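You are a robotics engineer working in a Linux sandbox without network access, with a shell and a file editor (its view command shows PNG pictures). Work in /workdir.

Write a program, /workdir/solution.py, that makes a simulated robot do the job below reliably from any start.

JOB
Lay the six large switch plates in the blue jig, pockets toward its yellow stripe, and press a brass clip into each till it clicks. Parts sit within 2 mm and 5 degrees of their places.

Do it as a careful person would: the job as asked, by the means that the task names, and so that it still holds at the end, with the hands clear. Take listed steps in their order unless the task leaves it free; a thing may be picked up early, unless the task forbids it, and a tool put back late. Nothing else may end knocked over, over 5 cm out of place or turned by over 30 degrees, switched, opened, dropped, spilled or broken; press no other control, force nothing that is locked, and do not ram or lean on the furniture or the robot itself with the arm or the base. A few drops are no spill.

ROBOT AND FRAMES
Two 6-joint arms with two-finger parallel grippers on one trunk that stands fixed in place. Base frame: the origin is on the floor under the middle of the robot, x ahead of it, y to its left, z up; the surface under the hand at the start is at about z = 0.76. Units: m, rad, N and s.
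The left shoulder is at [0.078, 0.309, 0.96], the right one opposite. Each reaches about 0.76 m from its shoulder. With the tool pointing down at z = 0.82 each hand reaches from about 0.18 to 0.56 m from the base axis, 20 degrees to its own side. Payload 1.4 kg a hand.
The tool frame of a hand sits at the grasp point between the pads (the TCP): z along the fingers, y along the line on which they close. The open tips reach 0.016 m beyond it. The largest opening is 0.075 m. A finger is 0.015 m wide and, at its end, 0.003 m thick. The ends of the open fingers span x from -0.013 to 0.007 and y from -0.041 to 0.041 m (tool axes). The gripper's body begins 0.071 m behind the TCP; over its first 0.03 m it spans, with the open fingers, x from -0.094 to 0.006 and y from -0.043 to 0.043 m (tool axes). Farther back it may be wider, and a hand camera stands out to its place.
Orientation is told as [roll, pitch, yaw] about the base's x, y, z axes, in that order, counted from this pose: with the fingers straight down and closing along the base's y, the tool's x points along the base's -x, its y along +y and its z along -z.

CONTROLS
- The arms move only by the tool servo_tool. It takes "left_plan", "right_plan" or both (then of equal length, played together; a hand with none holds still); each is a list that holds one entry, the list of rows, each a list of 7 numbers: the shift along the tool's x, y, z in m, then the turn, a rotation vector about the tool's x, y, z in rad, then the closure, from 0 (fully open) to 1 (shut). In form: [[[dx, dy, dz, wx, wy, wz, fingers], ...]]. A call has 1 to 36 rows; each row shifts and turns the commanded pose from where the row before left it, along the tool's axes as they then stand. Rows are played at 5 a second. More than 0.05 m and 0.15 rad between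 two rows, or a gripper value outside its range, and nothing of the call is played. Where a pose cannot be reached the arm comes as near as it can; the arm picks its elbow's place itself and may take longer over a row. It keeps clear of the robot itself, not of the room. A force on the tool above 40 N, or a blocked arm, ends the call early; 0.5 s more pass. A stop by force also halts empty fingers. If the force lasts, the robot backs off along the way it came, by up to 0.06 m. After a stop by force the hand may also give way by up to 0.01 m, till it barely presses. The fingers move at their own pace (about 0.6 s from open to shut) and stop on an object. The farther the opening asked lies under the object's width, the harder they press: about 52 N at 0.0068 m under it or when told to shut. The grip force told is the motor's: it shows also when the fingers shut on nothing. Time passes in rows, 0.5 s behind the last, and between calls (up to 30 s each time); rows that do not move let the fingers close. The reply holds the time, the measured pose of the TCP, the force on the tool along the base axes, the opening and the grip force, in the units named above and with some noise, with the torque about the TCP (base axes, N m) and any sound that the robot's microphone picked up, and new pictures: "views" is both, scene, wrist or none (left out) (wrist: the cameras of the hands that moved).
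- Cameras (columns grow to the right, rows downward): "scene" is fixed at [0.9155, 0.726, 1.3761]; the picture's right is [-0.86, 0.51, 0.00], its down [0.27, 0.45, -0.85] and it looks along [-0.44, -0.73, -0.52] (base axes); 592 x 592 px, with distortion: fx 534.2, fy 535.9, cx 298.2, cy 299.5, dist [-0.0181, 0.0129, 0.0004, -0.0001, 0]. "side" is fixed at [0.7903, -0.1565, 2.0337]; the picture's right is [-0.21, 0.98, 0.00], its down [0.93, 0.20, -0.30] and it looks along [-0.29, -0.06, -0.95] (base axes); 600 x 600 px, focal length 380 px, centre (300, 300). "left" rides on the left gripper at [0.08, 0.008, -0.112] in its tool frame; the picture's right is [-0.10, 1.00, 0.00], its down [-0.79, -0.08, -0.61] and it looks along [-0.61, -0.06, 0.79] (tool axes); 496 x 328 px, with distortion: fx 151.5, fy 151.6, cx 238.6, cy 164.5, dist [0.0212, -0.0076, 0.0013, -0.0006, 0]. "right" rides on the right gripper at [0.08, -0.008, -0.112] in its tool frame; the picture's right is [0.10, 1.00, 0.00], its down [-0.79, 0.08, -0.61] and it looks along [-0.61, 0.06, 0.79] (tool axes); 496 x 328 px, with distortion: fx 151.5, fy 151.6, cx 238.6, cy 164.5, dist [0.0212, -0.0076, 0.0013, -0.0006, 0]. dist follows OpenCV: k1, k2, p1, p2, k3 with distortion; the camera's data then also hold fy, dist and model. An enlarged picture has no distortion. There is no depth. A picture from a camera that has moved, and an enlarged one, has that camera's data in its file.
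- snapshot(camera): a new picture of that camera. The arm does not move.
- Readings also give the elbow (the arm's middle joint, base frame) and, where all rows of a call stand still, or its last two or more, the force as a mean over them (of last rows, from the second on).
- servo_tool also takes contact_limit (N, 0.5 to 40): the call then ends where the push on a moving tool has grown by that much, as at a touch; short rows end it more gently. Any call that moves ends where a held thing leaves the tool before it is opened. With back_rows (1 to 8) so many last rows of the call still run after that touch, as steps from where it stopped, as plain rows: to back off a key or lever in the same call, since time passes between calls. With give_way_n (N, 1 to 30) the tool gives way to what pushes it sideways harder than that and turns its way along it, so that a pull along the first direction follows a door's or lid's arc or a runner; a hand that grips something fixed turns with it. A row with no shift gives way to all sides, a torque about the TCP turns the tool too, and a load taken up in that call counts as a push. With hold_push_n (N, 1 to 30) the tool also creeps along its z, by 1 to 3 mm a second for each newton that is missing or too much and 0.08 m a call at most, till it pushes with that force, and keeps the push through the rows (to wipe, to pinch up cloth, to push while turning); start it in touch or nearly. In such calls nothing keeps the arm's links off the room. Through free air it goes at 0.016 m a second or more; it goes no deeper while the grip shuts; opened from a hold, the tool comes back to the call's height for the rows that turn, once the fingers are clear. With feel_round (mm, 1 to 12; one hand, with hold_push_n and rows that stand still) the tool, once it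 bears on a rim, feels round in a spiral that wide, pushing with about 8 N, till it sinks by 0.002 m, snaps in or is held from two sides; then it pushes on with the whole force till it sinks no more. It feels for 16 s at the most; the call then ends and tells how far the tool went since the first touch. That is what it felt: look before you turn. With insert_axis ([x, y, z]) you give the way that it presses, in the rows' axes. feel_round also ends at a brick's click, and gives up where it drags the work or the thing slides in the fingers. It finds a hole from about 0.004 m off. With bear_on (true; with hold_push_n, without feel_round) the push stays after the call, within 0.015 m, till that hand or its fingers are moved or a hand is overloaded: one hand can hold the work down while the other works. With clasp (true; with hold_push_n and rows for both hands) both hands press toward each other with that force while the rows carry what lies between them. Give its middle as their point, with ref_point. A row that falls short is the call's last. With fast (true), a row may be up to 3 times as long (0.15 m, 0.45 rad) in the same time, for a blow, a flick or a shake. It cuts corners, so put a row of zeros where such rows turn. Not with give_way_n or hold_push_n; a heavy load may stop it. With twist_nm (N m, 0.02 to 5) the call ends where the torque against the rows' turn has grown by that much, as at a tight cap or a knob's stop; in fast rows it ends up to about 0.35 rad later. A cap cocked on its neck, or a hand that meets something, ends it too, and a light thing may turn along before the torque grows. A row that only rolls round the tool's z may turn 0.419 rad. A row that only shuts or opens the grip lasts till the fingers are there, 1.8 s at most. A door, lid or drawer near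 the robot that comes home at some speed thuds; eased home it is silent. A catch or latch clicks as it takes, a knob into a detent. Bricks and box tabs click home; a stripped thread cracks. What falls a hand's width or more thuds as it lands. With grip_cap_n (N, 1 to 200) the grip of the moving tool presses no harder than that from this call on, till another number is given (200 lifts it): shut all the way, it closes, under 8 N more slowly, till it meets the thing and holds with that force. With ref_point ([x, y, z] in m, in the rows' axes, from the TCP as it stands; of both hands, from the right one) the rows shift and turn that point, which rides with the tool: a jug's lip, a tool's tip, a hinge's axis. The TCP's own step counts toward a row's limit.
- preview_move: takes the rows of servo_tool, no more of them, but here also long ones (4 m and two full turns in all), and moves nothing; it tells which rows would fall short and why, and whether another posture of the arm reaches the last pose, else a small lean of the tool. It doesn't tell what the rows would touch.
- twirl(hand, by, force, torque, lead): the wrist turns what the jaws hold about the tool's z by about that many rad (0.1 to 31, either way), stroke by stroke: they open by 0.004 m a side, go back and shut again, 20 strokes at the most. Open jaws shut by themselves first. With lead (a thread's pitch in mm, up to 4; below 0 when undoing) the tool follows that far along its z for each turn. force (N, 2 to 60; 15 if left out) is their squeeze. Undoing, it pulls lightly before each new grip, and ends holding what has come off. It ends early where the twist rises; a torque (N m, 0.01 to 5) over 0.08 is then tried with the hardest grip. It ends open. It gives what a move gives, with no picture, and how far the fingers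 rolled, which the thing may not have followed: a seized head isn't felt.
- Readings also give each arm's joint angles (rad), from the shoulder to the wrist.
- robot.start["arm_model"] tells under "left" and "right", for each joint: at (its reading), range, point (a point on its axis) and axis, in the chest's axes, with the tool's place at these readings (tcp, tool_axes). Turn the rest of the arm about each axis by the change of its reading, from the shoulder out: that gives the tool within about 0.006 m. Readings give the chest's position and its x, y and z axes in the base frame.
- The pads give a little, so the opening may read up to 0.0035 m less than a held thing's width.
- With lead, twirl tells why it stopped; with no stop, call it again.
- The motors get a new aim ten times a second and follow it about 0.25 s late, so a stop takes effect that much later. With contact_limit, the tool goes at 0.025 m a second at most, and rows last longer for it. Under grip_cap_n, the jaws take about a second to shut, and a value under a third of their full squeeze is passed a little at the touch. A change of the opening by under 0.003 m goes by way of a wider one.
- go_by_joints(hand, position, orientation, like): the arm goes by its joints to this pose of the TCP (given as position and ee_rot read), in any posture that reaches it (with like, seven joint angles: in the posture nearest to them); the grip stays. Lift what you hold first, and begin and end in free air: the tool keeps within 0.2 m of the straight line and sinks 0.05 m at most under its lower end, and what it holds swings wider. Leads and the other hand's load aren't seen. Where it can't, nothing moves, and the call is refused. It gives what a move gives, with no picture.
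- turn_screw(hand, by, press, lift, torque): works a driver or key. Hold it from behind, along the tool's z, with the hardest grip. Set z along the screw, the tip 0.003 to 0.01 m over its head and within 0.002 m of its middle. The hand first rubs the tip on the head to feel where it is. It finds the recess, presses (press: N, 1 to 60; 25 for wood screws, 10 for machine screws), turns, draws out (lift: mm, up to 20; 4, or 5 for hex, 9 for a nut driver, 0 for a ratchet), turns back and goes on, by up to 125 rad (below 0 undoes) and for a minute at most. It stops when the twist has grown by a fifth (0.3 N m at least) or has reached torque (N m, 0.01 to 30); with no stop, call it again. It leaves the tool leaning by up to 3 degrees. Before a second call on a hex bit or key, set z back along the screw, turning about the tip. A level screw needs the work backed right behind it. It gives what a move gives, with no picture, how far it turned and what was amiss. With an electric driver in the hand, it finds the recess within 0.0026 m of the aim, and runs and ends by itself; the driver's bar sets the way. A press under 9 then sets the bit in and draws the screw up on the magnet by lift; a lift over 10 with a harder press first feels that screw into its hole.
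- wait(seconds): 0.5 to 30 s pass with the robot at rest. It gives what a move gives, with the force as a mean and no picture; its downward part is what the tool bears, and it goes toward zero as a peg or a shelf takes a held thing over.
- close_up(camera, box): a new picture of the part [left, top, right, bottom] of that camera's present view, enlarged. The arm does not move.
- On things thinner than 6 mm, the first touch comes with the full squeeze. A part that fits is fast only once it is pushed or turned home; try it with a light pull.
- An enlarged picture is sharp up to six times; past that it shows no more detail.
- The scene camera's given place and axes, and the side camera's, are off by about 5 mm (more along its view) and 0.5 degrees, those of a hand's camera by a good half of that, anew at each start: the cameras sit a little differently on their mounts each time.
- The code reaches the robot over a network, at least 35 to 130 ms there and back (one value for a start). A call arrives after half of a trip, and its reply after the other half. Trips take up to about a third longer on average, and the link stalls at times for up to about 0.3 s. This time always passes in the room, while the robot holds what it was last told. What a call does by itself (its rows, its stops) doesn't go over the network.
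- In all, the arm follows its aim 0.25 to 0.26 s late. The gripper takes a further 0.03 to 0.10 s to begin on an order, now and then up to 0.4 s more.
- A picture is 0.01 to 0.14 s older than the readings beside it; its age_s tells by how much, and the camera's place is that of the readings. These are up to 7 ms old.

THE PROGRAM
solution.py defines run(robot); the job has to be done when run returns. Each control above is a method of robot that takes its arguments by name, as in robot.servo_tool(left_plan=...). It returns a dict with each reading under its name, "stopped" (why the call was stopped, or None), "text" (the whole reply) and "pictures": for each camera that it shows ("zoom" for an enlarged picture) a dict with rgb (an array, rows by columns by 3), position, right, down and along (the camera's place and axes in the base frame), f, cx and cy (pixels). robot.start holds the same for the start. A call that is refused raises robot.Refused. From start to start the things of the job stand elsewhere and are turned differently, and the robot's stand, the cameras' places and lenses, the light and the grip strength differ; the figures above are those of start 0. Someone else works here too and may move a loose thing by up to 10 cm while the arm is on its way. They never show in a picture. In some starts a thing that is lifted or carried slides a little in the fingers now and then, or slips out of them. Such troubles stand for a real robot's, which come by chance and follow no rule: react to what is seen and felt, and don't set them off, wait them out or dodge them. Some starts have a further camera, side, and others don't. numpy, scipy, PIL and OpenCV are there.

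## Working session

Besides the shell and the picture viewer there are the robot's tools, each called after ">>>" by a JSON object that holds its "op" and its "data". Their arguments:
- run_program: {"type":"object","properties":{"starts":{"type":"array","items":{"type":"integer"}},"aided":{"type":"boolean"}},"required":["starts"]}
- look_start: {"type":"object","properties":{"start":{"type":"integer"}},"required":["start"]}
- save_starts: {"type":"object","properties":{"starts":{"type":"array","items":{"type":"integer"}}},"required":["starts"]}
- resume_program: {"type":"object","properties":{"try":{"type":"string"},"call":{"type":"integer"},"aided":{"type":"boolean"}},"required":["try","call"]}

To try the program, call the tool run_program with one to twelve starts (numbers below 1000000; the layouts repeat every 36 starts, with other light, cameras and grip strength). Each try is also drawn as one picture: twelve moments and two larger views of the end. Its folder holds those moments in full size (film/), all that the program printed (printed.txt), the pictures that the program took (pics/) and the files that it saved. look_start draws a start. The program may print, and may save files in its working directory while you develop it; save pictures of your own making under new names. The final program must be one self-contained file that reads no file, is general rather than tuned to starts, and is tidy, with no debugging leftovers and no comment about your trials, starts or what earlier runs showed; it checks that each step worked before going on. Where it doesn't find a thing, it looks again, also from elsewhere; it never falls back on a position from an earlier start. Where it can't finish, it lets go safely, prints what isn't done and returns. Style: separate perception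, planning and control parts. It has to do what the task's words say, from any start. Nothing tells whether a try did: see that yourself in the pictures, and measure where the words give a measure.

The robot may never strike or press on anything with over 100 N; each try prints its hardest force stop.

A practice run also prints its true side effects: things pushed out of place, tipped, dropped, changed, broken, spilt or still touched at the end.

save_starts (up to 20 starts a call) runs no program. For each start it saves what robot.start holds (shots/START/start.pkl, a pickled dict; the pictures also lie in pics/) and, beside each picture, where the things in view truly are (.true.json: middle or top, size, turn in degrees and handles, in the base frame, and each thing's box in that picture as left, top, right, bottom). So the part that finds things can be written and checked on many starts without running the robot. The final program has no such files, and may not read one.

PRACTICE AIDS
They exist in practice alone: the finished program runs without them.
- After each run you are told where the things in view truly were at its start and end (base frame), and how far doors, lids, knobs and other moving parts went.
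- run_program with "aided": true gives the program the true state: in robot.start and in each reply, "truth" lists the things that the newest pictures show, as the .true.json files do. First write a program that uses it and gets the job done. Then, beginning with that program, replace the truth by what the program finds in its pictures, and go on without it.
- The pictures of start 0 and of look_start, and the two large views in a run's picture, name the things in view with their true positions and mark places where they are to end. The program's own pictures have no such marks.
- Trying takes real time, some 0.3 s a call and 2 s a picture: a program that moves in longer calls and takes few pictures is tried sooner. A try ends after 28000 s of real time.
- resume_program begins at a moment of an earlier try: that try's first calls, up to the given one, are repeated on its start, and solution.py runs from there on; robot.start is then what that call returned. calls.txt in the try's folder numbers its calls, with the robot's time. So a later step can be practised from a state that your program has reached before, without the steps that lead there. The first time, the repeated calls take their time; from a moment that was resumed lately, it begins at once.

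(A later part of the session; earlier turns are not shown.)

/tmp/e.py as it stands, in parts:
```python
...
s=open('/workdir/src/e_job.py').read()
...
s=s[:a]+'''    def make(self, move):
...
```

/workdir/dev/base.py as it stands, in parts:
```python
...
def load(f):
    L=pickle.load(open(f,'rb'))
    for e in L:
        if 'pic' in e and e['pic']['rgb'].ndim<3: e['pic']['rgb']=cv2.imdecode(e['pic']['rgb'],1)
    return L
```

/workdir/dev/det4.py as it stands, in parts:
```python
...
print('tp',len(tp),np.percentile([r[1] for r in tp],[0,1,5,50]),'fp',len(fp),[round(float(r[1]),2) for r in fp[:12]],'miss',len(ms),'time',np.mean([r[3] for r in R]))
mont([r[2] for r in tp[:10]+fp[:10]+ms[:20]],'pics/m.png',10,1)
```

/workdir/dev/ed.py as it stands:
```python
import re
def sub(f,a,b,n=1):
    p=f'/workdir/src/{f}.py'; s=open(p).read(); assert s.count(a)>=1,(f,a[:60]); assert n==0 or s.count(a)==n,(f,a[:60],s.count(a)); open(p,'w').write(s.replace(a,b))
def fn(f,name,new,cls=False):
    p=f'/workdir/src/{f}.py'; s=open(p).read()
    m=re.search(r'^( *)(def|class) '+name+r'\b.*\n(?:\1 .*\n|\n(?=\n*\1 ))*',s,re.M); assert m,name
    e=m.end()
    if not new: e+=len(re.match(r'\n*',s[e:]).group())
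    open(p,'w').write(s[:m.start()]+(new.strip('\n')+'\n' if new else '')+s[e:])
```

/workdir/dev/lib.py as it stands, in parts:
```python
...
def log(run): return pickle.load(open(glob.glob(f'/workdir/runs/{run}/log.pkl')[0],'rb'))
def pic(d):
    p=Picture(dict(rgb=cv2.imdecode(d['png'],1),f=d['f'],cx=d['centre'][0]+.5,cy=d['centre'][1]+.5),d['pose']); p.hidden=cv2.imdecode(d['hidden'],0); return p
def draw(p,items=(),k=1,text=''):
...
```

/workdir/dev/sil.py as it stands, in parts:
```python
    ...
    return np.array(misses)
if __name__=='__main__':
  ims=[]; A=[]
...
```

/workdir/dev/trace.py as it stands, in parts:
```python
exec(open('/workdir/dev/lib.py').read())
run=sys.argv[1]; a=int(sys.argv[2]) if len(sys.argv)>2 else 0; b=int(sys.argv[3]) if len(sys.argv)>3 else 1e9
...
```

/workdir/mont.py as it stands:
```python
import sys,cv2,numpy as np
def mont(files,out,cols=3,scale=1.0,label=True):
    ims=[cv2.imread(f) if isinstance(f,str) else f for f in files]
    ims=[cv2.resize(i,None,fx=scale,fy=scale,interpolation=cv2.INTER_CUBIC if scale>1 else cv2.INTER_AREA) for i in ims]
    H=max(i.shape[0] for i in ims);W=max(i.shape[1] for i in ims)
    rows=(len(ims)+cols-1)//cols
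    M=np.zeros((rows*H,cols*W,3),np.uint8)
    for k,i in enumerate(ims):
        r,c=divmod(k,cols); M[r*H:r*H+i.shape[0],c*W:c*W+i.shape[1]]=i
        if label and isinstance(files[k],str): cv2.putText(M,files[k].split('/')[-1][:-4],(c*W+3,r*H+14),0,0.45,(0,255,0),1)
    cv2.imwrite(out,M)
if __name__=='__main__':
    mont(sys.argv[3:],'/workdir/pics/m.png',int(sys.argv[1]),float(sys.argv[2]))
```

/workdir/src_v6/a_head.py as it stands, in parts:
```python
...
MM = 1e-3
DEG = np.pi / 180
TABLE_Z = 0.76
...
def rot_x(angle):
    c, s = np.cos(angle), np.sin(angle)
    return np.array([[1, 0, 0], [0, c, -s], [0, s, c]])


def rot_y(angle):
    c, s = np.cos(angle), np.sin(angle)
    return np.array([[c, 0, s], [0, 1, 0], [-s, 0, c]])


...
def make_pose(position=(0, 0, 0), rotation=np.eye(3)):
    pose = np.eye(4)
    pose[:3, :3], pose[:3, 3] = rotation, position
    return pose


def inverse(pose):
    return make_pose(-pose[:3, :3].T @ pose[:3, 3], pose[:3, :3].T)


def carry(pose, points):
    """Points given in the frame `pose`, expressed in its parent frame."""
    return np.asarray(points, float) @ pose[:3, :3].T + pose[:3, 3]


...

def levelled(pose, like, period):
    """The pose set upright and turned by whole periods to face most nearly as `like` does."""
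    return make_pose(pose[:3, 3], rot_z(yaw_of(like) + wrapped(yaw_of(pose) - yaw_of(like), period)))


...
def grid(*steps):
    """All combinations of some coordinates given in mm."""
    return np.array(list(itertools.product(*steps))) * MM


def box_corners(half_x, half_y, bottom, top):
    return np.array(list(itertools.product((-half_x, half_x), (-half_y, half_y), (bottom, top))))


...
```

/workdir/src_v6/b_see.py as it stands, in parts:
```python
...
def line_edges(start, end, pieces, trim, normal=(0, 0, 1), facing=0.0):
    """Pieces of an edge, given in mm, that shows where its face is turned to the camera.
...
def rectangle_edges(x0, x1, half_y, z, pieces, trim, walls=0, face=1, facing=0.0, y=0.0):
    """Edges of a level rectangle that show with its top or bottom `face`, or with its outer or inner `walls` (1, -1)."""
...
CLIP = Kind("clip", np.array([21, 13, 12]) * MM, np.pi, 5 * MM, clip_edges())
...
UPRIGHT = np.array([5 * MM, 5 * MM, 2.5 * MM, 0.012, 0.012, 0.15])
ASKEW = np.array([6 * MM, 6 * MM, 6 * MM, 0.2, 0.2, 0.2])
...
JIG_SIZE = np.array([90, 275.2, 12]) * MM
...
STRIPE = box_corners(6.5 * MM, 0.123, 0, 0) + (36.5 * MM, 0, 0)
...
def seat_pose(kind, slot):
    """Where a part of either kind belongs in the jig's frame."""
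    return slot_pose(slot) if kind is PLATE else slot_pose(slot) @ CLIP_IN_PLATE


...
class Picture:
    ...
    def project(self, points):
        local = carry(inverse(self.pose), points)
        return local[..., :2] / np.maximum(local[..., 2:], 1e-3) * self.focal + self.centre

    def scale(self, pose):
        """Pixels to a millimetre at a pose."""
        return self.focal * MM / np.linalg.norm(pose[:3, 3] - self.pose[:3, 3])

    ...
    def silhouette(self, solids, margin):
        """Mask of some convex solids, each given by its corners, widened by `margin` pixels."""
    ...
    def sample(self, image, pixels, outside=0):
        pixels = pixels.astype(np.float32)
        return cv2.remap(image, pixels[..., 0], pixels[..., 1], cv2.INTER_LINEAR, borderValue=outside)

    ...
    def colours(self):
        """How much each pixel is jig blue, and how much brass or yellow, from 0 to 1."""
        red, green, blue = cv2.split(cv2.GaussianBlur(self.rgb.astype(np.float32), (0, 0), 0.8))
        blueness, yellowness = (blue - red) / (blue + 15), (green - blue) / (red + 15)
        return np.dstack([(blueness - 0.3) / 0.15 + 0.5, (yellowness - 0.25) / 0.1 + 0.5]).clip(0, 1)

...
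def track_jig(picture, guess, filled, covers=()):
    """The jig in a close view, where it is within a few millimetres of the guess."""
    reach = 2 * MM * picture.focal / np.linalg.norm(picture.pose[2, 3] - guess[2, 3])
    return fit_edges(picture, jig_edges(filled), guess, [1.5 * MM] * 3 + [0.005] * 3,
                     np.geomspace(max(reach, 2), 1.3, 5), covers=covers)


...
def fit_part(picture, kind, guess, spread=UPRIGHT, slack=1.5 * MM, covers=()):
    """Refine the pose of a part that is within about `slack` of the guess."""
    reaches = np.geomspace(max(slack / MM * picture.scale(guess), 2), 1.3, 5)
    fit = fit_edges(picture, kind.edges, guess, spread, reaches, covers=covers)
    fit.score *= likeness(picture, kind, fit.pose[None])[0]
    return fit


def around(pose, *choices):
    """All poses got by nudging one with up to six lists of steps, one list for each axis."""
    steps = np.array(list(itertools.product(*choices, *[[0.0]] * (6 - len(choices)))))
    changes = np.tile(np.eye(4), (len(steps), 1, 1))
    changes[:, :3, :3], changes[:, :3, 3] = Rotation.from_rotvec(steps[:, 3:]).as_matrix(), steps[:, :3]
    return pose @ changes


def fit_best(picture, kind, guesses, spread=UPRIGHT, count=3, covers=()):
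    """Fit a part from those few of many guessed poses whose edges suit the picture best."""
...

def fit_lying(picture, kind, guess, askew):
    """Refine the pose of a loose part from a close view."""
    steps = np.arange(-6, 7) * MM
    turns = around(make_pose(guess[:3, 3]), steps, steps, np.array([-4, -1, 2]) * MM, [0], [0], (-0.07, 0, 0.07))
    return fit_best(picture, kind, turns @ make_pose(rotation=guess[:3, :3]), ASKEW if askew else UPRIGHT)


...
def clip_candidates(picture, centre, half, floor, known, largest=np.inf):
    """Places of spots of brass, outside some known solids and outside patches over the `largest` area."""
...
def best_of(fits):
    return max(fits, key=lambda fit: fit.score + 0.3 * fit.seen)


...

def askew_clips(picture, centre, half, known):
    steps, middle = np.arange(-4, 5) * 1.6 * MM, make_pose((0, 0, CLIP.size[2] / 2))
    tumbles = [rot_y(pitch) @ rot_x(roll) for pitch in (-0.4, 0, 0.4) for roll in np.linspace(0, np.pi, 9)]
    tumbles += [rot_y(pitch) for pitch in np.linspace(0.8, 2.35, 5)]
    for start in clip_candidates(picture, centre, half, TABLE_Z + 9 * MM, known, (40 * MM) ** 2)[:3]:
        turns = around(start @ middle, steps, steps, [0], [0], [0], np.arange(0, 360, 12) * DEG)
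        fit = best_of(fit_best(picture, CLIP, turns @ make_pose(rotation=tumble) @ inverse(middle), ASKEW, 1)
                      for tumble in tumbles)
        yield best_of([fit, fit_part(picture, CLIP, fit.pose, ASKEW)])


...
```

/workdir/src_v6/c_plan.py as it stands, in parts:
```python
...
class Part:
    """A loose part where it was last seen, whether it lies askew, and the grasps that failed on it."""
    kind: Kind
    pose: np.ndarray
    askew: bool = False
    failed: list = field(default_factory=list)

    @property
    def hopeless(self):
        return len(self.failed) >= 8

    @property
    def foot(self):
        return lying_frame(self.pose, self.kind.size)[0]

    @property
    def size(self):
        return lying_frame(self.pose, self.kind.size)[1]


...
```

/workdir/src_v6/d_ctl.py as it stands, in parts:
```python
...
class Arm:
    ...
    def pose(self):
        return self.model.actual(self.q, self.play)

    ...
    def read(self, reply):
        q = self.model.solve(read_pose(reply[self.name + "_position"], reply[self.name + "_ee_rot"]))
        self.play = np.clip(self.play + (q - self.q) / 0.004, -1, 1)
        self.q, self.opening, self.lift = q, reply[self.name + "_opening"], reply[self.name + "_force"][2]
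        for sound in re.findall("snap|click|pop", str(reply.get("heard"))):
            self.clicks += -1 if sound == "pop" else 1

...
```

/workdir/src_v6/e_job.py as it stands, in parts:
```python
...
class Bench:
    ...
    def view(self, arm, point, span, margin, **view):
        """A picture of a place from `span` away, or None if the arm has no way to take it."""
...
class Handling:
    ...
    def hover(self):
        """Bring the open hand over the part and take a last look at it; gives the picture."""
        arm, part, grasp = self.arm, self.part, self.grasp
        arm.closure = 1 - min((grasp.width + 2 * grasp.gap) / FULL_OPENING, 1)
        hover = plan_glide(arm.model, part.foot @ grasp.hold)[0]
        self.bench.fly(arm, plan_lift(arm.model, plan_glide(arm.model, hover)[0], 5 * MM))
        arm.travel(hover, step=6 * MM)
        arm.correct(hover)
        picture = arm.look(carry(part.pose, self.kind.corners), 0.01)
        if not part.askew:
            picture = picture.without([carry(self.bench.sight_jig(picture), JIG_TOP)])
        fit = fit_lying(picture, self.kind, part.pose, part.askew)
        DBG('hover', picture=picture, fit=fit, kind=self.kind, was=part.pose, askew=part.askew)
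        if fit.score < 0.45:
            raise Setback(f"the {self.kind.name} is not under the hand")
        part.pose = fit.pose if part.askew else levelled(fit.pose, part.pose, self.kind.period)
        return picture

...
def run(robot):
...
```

```bash
cd /workdir; cat > /tmp/e1.py <<'E'
exec(open('/workdir/dev/ed.py').read())
sub('a_head','''def levelled(pose, like, period):''','''def resting_pose(size, turn):
    """The pose of a box that has been turned over and lies on the origin."""
    return make_pose((0, 0, np.abs(turn[2]) @ size / 2), turn) @ make_pose((0, 0, -size[2] / 2))


def levelled(pose, like, period):''')
sub('b_see','''    @property
    def corners(self):
        return box_corners(self.size[0] / 2, self.size[1] / 2, 0, self.size[2])
''','''    @property
    def corners(self):
        return box_corners(self.size[0] / 2, self.size[1] / 2, 0, self.size[2])

    @property
    def middle(self):
        return make_pose((0, 0, self.size[2] / 2))
''')
fn('b_see','fit_lying','''
def lying_spread(pose):
    """Standard deviations for a loose part, which are small up and down if it lies level on any of its faces."""
    upward = np.abs(pose[2, :3]) > np.cos(0.06)
    if not upward.any():
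        return ASKEW
    return np.r_[np.where(upward, UPRIGHT[2], UPRIGHT[0]), np.where(upward, UPRIGHT[5], UPRIGHT[3])]


def fit_lying(picture, kind, guess):
    """Refine the pose of a loose part from a close view."""
    steps = np.arange(-6, 7) * MM
    turns = around(make_pose(guess[:3, 3]), steps, steps, np.array([-4, -1, 2]) * MM, [0], [0], (-0.07, 0, 0.07))
    return fit_best(picture, kind, turns @ make_pose(rotation=guess[:3, :3]), lying_spread(guess))
''')
sub('e_job','fit_lying(picture, self.kind, part.pose, part.askew)','fit_lying(picture, self.kind, part.pose)')
fn('b_see','askew_clips','''
def covers_brass(picture, pose, known):
    """How well a clip's outline suits the patch of brass under it, from 0 to 1."""
    solid, shown = [carry(pose, CLIP.corners)], (picture.hidden | picture.silhouette(known, 2)) == 0
    outline = picture.silhouette(solid, 0) > 0
    brass = (picture.colours[..., 1] > 0.5) & shown & picture.silhouette(solid, 7 * picture.scale(pose))
    _, patches = cv2.connectedComponents(brass.astype(np.uint8))
    pixels = cv2.findNonZero(np.isin(patches, patches[outline & (patches > 0)]).astype(np.uint8))
    if pixels is None:
        return 0.0
    patch = cv2.fillConvexPoly(np.zeros_like(picture.hidden), cv2.convexHull(pixels), 1) > 0
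    return (patch & outline & shown).sum() / ((patch | outline) & shown).sum()


def tipped_clips(picture, centre, half, known):
    steps = np.arange(-6, 7) * 1.4 * MM
    for start in clip_candidates(picture, centre, half, TABLE_Z, known, (40 * MM) ** 2)[:4]:
        turns = around(start, steps, steps, [0], [0], [0], np.arange(0, 360, 10) * DEG)
        for turn in (rot_x(np.pi / 2), rot_x(np.pi), rot_y(np.pi / 2)):
            guesses = turns @ resting_pose(CLIP.size, turn)
            yield fit_best(picture, CLIP, guesses, lying_spread(guesses[0]), 4)


def askew_clips(picture, centre, half, known):
    steps = np.arange(-4, 5) * 1.6 * MM
    tumbles = [rot_y(pitch) @ rot_x(roll) for pitch in (-0.4, 0, 0.4) for roll in np.linspace(0, np.pi, 9)]
    tumbles += [rot_y(pitch) for pitch in np.linspace(0.8, 2.35, 5)]
    for start in clip_candidates(picture, centre, half, TABLE_Z + 12 * MM, known, (40 * MM) ** 2)[:3]:
        turns = around(start @ CLIP.middle, steps, steps, [0], [0], [0], np.arange(0, 360, 12) * DEG)
        for tumble in tumbles:
            fit = fit_best(picture, CLIP, turns @ make_pose(rotation=tumble) @ inverse(CLIP.middle), ASKEW, 1)
            yield best_of([fit, fit_part(picture, CLIP, fit.pose, ASKEW)])
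''')
E
python3 /tmp/e1.py
cat > /tmp/t1.py <<'E'
exec(open('/workdir/dev/lib.py').read())
import time,multiprocessing as mp
cv2.setNumThreads(1)
def crop(p,kind,pose,txt,ov=1,S=200):
    c=p.project(carry(pose@kind.middle,[(0,0,0)]))[0]; k=S/(p.scale(pose)*(45 if kind is CLIP else 90))
    im=cv2.getRectSubPix(draw(p,[(kind.edges,pose)]*ov,k),(S,S),tuple(map(float,c*k))); cv2.putText(im,txt,(2,12),0,.4,(0,0,0),3); cv2.putText(im,txt,(2,12),0,.4,(0,255,255)); return im
def one(run):
    L=log(run); J=[e for e in L if e['tag']=='cal'][0]['jig']; R=[]
    E=[e for e in L if e['tag']=='examine' and e['askew']=='clip' and any(f['score'] for f in e['fits'])]
    for e in E[::3]:
        p=pic(e['picture']); t0=time.time()
        jig=track_jig(p,J,e['seated']['plate'],[carry(J@seat_pose(CLIP,s),CLIP.corners) for s in e['seated']['clip']]).pose
        known=[carry(jig,STRIPE)]+[carry(jig@seat_pose(CLIP,s),CLIP.corners) for s in e['seated']['clip']]
        old=[f for f in e['fits'] if f['score']][0]['pose']
        loc=carry(inverse(jig),old[:3,3]); onjig=(abs(loc[:2])<JIG_SIZE[:2]/2+0.005).all()
        if onjig: continue
        F=[f for f in tipped_clips(p,old[:2,3],0.012,known)]
        S=[(f.score,covers_brass(p,f.pose,known),f) for f in F]
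        if not S: continue
        S.sort(key=lambda s:-s[0]*s[1]); s=S[0]
        R.append(crop(p,CLIP,s[2].pose,f"{run[9:]} {e['call']} {s[0]:.2f} {s[1]:.2f}|{S[1][0]:.2f} {S[1][1]:.2f}"))
        print(run[9:],e['call'],(s[2].pose@CLIP.middle)[:3,3],s[2].pose[:3,2],'%.1f'%(time.time()-t0))
    return R
if __name__=='__main__':
  with mp.Pool(2) as P: R=sum(P.map(one,['021_start%d'%s for s in (29,26,28,24,23)]),[])
  mont(R[:50],'pics/m.png',10,1)
E
python3 /tmp/t1.py
```

```text
29 391 [0.399 0.28  0.764] [-0.003 -0.001 -1.   ] 5.9
29 475 [0.482 0.078 0.765] [-0.494 -0.87   0.006] 3.8
29 489 [0.482 0.075 0.767] [-0.44  -0.898 -0.   ] 3.9
29 495 [0.484 0.075 0.766] [ 0.343  0.939 -0.002] 3.8
29 519 [0.531 0.051 0.765] [ 0.509 -0.861 -0.002] 2.3
29 535 [0.532 0.053 0.767] [ 0.518 -0.855  0.004] 2.3
29 550 [0.531 0.051 0.765] [ 0.517 -0.856  0.   ] 3.8
29 556 [0.531 0.054 0.767] [ 0.509 -0.861  0.004] 1.8
29 578 [ 0.476 -0.002  0.765] [ 0.128 -0.992  0.008] 5.6
29 599 [0.477 0.    0.764] [ 0.093 -0.996  0.005] 1.8
29 611 [0.476 0.002 0.765] [ 0.107 -0.994  0.008] 6.2
29 617 [0.476 0.002 0.766] [ 0.167 -0.986  0.006] 2.0
29 638 [0.473 0.007 0.766] [ 0.219 -0.976  0.003] 6.6
29 647 [0.474 0.009 0.766] [ 0.216 -0.976  0.   ] 7.0
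29 660 [0.474 0.008 0.766] [ 0.218 -0.976  0.006] 2.6
29 666 [0.476 0.007 0.766] [ 0.21  -0.978  0.002] 2.2
29 679 [0.473 0.009 0.766] [-0.003 -0.    -1.   ] 2.3
29 704 [0.482 0.053 0.765] [-1.    -0.013  0.004] 7.3
24 494 [0.398 0.18  0.766] [ 0.    -0.001 -1.   ] 5.7
24 541 [0.338 0.228 0.767] [ 0.673  0.739 -0.   ] 6.6
24 560 [0.339 0.228 0.767] [0.719 0.695 0.002] 6.2
24 566 [0.34  0.228 0.766] [ 0.75   0.662 -0.002] 4.9
24 574 [0.339 0.226 0.765] [-0.747 -0.665 -0.004] 7.6
24 583 [0.339 0.228 0.767] [-0.729 -0.684 -0.001] 4.6
24 694 [0.468 0.    0.766] [-0.    -0.001 -1.   ] 6.1
24 721 [ 0.484 -0.035  0.766] [-0.855 -0.518  0.002] 2.7
24 731 [ 0.483 -0.036  0.766] [-0.85  -0.528  0.002] 1.8
24 737 [ 0.483 -0.035  0.765] [-0.84  -0.542  0.004] 4.2
24 783 [ 0.303 -0.043  0.767] [-0.815 -0.579  0.002] 7.9
24 803 [ 0.302 -0.044  0.764] [-0.002  0.001 -1.   ] 4.5
24 813 [ 0.303 -0.043  0.767] [ 0.003 -0.001 -1.   ] 7.6
26 465 [ 0.479 -0.001  0.766] [-0.001  0.    -1.   ] 7.0
26 486 [ 0.481 -0.06   0.766] [-0.495  0.869  0.001] 5.9
26 511 [ 0.498 -0.09   0.767] [-0.393  0.92  -0.002] 4.9
26 540 [ 0.476 -0.06   0.765] [ 0.01   1.    -0.001] 6.3
26 575 [ 0.483 -0.055  0.767] [0.839 0.544 0.005] 1.9
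26 592 [ 0.483 -0.052  0.765] [0.85  0.527 0.003] 6.3
26 601 [ 0.484 -0.055  0.766] [ 0.001 -0.001 -1.   ] 2.1
26 622 [ 0.479 -0.097  0.766] [ 0.439 -0.898  0.001] 6.1
26 628 [ 0.478 -0.097  0.767] [-0.451  0.893  0.001] 6.7
26 634 [ 0.479 -0.097  0.764] [ 0.444 -0.896  0.007] 4.1
26 650 [ 0.478 -0.096  0.766] [ 0.41  -0.912 -0.001] 7.1
26 674 [ 0.298 -0.101  0.766] [ 0.001  0.    -1.   ] 2.2
26 708 [ 0.303 -0.109  0.766] [ 0.455 -0.89   0.002] 7.2
28 559 [ 0.474 -0.078  0.766] [-0.861 -0.508  0.006] 4.8
28 574 [ 0.472 -0.065  0.765] [0.92  0.392 0.004] 4.8
28 580 [ 0.47  -0.067  0.767] [-0.926 -0.377  0.001] 3.9
28 591 [ 0.471 -0.066  0.767] [-0.918 -0.396  0.002] 4.2
28 599 [ 0.471 -0.065  0.766] [-0.915 -0.403  0.001] 4.3
28 632 [ 0.459 -0.072  0.766] [-0.819 -0.574  0.004] 6.1
28 642 [ 0.459 -0.074  0.767] [-0.825 -0.565  0.003] 2.2
28 648 [ 0.459 -0.073  0.767] [-0.833 -0.554  0.007] 2.3
28 656 [ 0.459 -0.072  0.765] [-0.822 -0.569  0.005] 4.7
28 677 [ 0.495 -0.088  0.766] [-0.893 -0.451  0.006] 4.5
23 515 [0.462 0.029 0.765] [ 0.     0.001 -1.   ] 6.7
23 547 [0.301 0.035 0.765] [ 0.     0.001 -1.   ] 4.9
23 565 [0.3   0.035 0.766] [ 0.002  0.002 -1.   ] 4.8
23 611 [ 0.283 -0.147  0.768] [ 0.45  -0.893  0.006] 4.6
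23 650 [ 0.284 -0.118  0.766] [ 0.002 -0.    -1.   ] 5.0
23 673 [ 0.282 -0.119  0.766] [ 0.461 -0.887  0.005] 4.4
23 713 [ 0.277 -0.108  0.767] [0.781 0.625 0.001] 4.7
23 739 [ 0.277 -0.072  0.767] [-0.852 -0.524  0.   ] 4.5
23 779 [ 0.281 -0.032  0.766] [-0.001 -0.    -1.   ] 4.3
23 802 [0.277 0.013 0.767] [-0.997  0.078  0.005] 3.9
```

View /workdir/pics/m.png

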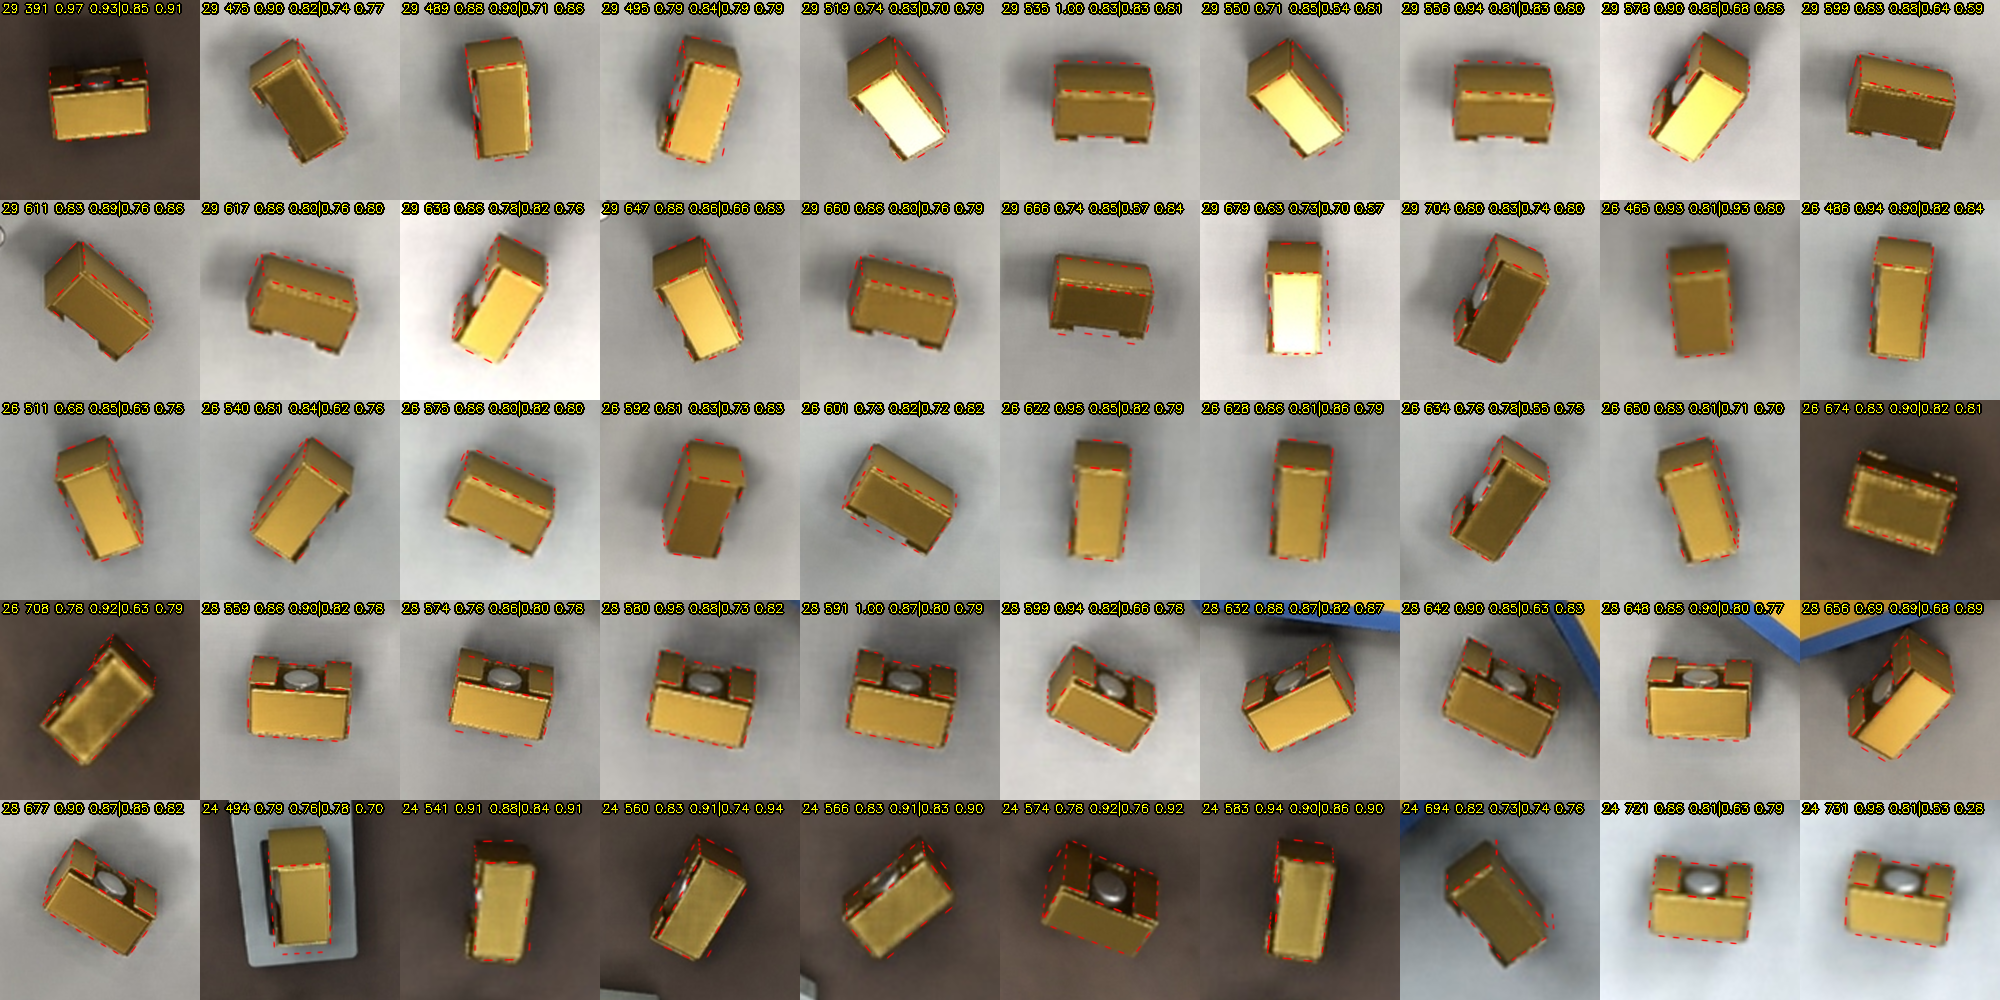

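```bash
cd /workdir; cat > /tmp/t2.py <<'E'
exec(open('/workdir/dev/lib.py').read())
R=[]
for s in (29,26,28,23):
    E=[e for e in log('021_start%d'%s) if e['tag']=='hover' and e['askew'] and e['kind']=='clip']
    for e in E[1::3][:5]:
        p=pic(e['picture']); m=(p.colours[...,1]>.5).astype(np.uint8); n,lab,st,cen=cv2.connectedComponentsWithStats(m)
        c0=p.project((e['was']@CLIP.middle)[:3,3]); i=1+np.argmin(np.linalg.norm(cen[1:]-c0,axis=1)+1000*(st[1:,4]<300)); k=2.4
        im=cv2.getRectSubPix(cv2.resize(p.rgb[...,::-1],None,fx=k,fy=k,interpolation=cv2.INTER_CUBIC),(400,400),tuple(map(float,cen[i]*k)))
        cv2.putText(im,f"{s} {e['call']}",(2,12),0,.4,(0,0,255)); R.append(im)
mont(R[:15],'pics/m.png',5,1)
E
python3 /tmp/t2.py
```

```text
(no output)
```

View /workdir/pics/m.png

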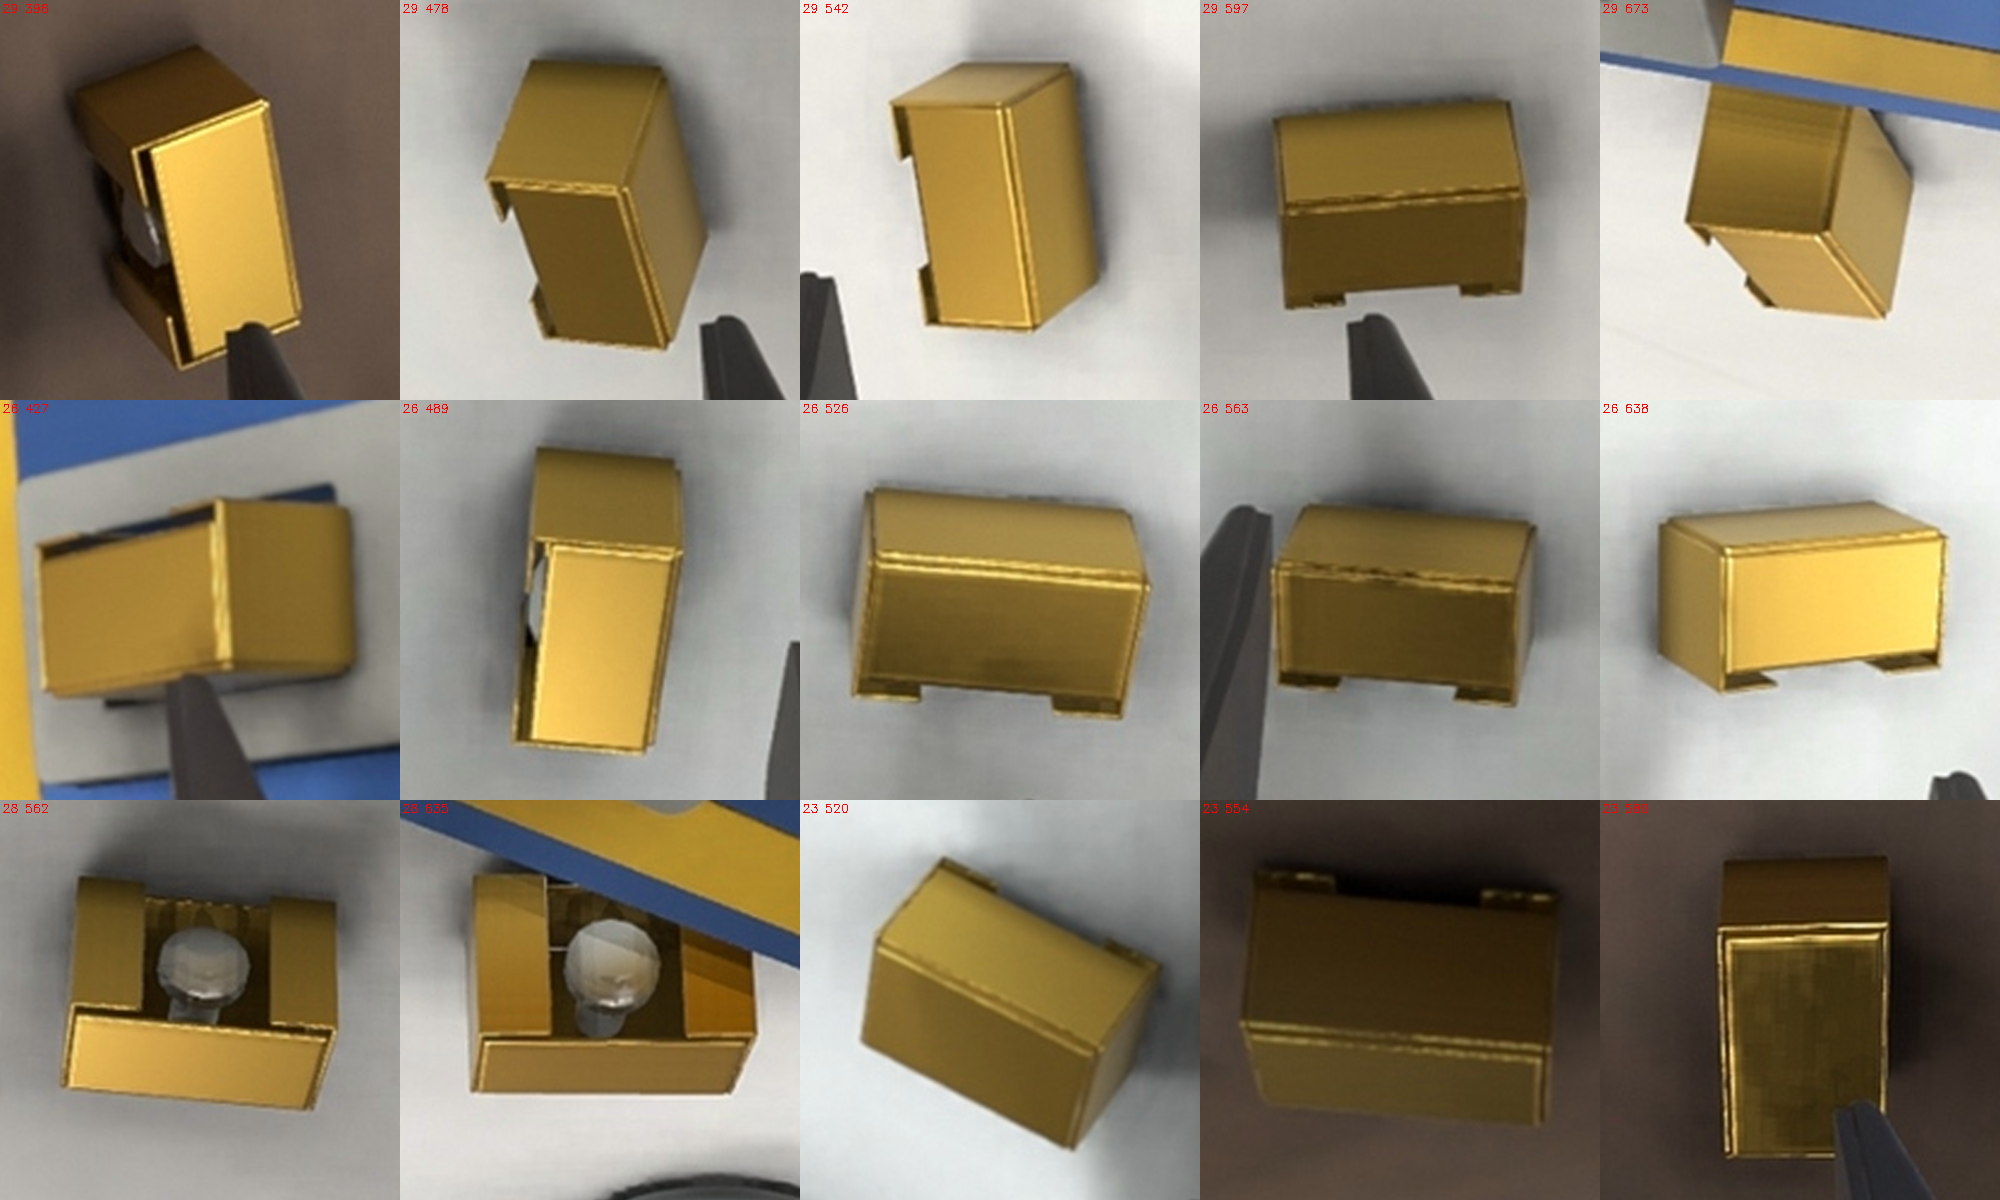

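```bash
cd /workdir; cat > /tmp/t3.py <<'E'
exec(open('/workdir/dev/lib.py').read())
import multiprocessing as mp
cv2.setNumThreads(1)
# gather tipped-clip pictures (examine + hover) off the jig with the box fits of all four rolls
def one(run):
    L=log(run); J=[e for e in L if e['tag']=='cal'][0]['jig']; R=[]; seated={'plate':set(range(6)),'clip':set()}
    for e in L:
        if e['tag']=='examine': seated=e['seated']
        if e['tag']=='examine' and e['askew']=='clip' and any(f['score'] for f in e['fits']): old=[f for f in e['fits'] if f['score']][0]['pose']
        elif e['tag']=='hover' and e['askew'] and e['kind']=='clip': old=e['was']
        else: continue
        if (abs(carry(inverse(J),old[:3,3])[:2])<JIG_SIZE[:2]/2+0.012).all(): continue
        p=pic(e['picture']); known=[carry(J,STRIPE)]
        F=list(tipped_clips(p,old[:2,3],0.012,known))
        if not F: continue
        f=max(F,key=lambda f:f.score*covers_brass(p,f.pose,known))
        R.append(dict(run=run,call=e['call'],tag=e['tag'],picture=e['picture'],pose=f.pose,known=known))
    return R
if __name__=='__main__':
  with mp.Pool(2) as P: R=sum(P.map(one,['021_start%d'%s for s in (29,26,28,24,23)]),[])
  pickle.dump(R,open('/tmp/tipped.pkl','wb')); print(len(R))
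E
time python3 /tmp/t3.py
```

```text
Still running in the background as job /tmp/bash_jobs.1000/bac966138012 (pid 5095).
```

```bash
cd /workdir; cat /tmp/bash_jobs.1000/bac966138012/stdout; cat > /tmp/t4.py <<'E'
exec(open('/workdir/dev/lib.py').read())
import multiprocessing as mp
cv2.setNumThreads(1)
R=pickle.load(open('/tmp/tipped.pkl','rb'))
def edges2(w=11,b=0.4,by=6.3,bx=10.3,wy=6.4):
    edges = rectangle_edges(5, 10.3, 6.4, 12, (2, 4), 0.6) + rectangle_edges(-10.3, -5, 6.4, 12, (2, 4), 0.6)
    edges += rectangle_edges(-bx, bx, by, b, (6, 4), 1, walls=1, facing=0.1)
    edges += rectangle_edges(-bx, bx, by, b, (6, 4), 1, face=-1, facing=0.1)
    for sign in (-1, 1):
        edges += line_edges((-5, sign * 6.3, 11), (5, sign * 6.3, 11), 2, 1)
        edges += line_edges((-5, sign * wy, w), (5, sign * wy, w), 2, 1, (0, sign, 0), 0.5)
        edges += line_edges((sign * 10.4, -6.4, 12), (sign * 10.4, 6.4, 12), 2, 1, (sign, 0, 0), 0.5)
    for sx, sy in itertools.product((-1, 1), repeat=2):
        edges += line_edges((sx * 5, sy * 6.4, 12), (sx * 10.4, sy * 6.4, 12), 1, 0.6, (0, sy, 0), 0.5)
        for normal in ((sx, 0, 0), (0, sy, 0)):
            edges += line_edges((sx * 10.5, sy * 6.5, 0), (sx * 10.5, sy * 6.5, 11), 2, 1, normal, 0.1)
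    return np.array(edges)
def notch(picture,pose):
    sight=carry(inverse(pose),picture.pose[:3,3]); side=np.sign(sight[1])
    best=0
    for y,z in ((6.4,11.0),(6.4,11.5),(5,11.5)):
        lips,gap=(picture.sample(picture.soft,picture.project(carry(pose,grid(xs,[side*y],[z])))[None])[0] for xs in ((-8.5,-7.5,-6.5,6.5,7.5,8.5),(-3.5,-2,0,2,3.5)))
        best=max(best,min(np.linalg.norm(gap-l.mean(0),axis=1).mean() for l in (lips[:3],lips[3:])))
    return best
def crop(p,kind,pose,txt,ov=1,S=200):
    c=p.project(carry(pose@kind.middle,[(0,0,0)]))[0]; k=S/(p.scale(pose)*(36 if kind is CLIP else 90))
    im=draw(p,[(kind.edges,pose)]*ov,k); t=p.project(carry(pose,[(0,0,.012),(0,0,.018)]))*k; cv2.arrowedLine(im,tuple(map(int,t[0])),tuple(map(int,t[1])),(0,255,0),2)
    im=cv2.getRectSubPix(im,(S,S),tuple(map(float,c*k)))
    for i,t in enumerate(txt.split('\n')): cv2.putText(im,t,(2,12+12*i),0,.4,(0,0,0),3); cv2.putText(im,t,(2,12+12*i),0,.4,(0,255,255))
    return im
def one(r):
    p=pic(r['picture']); out=[]
    if abs(r['pose'][2,0])>.5: return None
    for k in range(4):
        g=r['pose']@CLIP.middle@make_pose(rotation=rot_x(k*np.pi/2))@inverse(CLIP.middle)
        st=np.arange(-3,4)*0.7*MM
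        gs=around(make_pose(g[:3,3]),st,st,[0],[0],[0],(-.1,0,.1))@make_pose(rotation=g[:3,:3])
        f=fit_best(p,CLIP,gs,lying_spread(g),2); out.append((f.score,covers_brass(p,f.pose,r['known']),notch(p,f.pose),f.pose))
    return out
if __name__=='__main__':
    CLIP.edges=edges2(*map(float,sys.argv[1:]))
    with mp.Pool(2) as P: O=P.map(one,R)
    pickle.dump(O,open('/tmp/rolls.pkl','wb')); ims=[]
    for r,o in list(zip(R,O))[::4]:
        if o is None: continue
        o=sorted(o,key=lambda s:-s[0]*s[1]*np.clip(0.5+s[2]/0.3,0,1))
        ims.append(crop(pic(r['picture']),CLIP,o[0][3],f"{r['run'][9:]} {r['call']} %.2f %.2f %.2f\n%.2f %.2f %.2f"%(o[0][:3]+o[1][:3])))
    mont(ims[:60],'pics/m.png',10,1)
    print(np.mean([max(s[0] for s in o) for o in O if o]),np.mean([max(s[1] for s in o) for o in O if o]))
E
time python3 /tmp/t4.py 11;  python3 /tmp/t4.py 10.4 0.2 6.1 10.2; python3 /tmp/t4.py 10.4
```

```text
243
0.8721716221270116 0.8827448869693072
0.8703534813225723 0.8835445227892637
0.8637841924769235 0.8837260971095816
real	1m7.469s
user	2m0.574s
sys	0m7.580s
```

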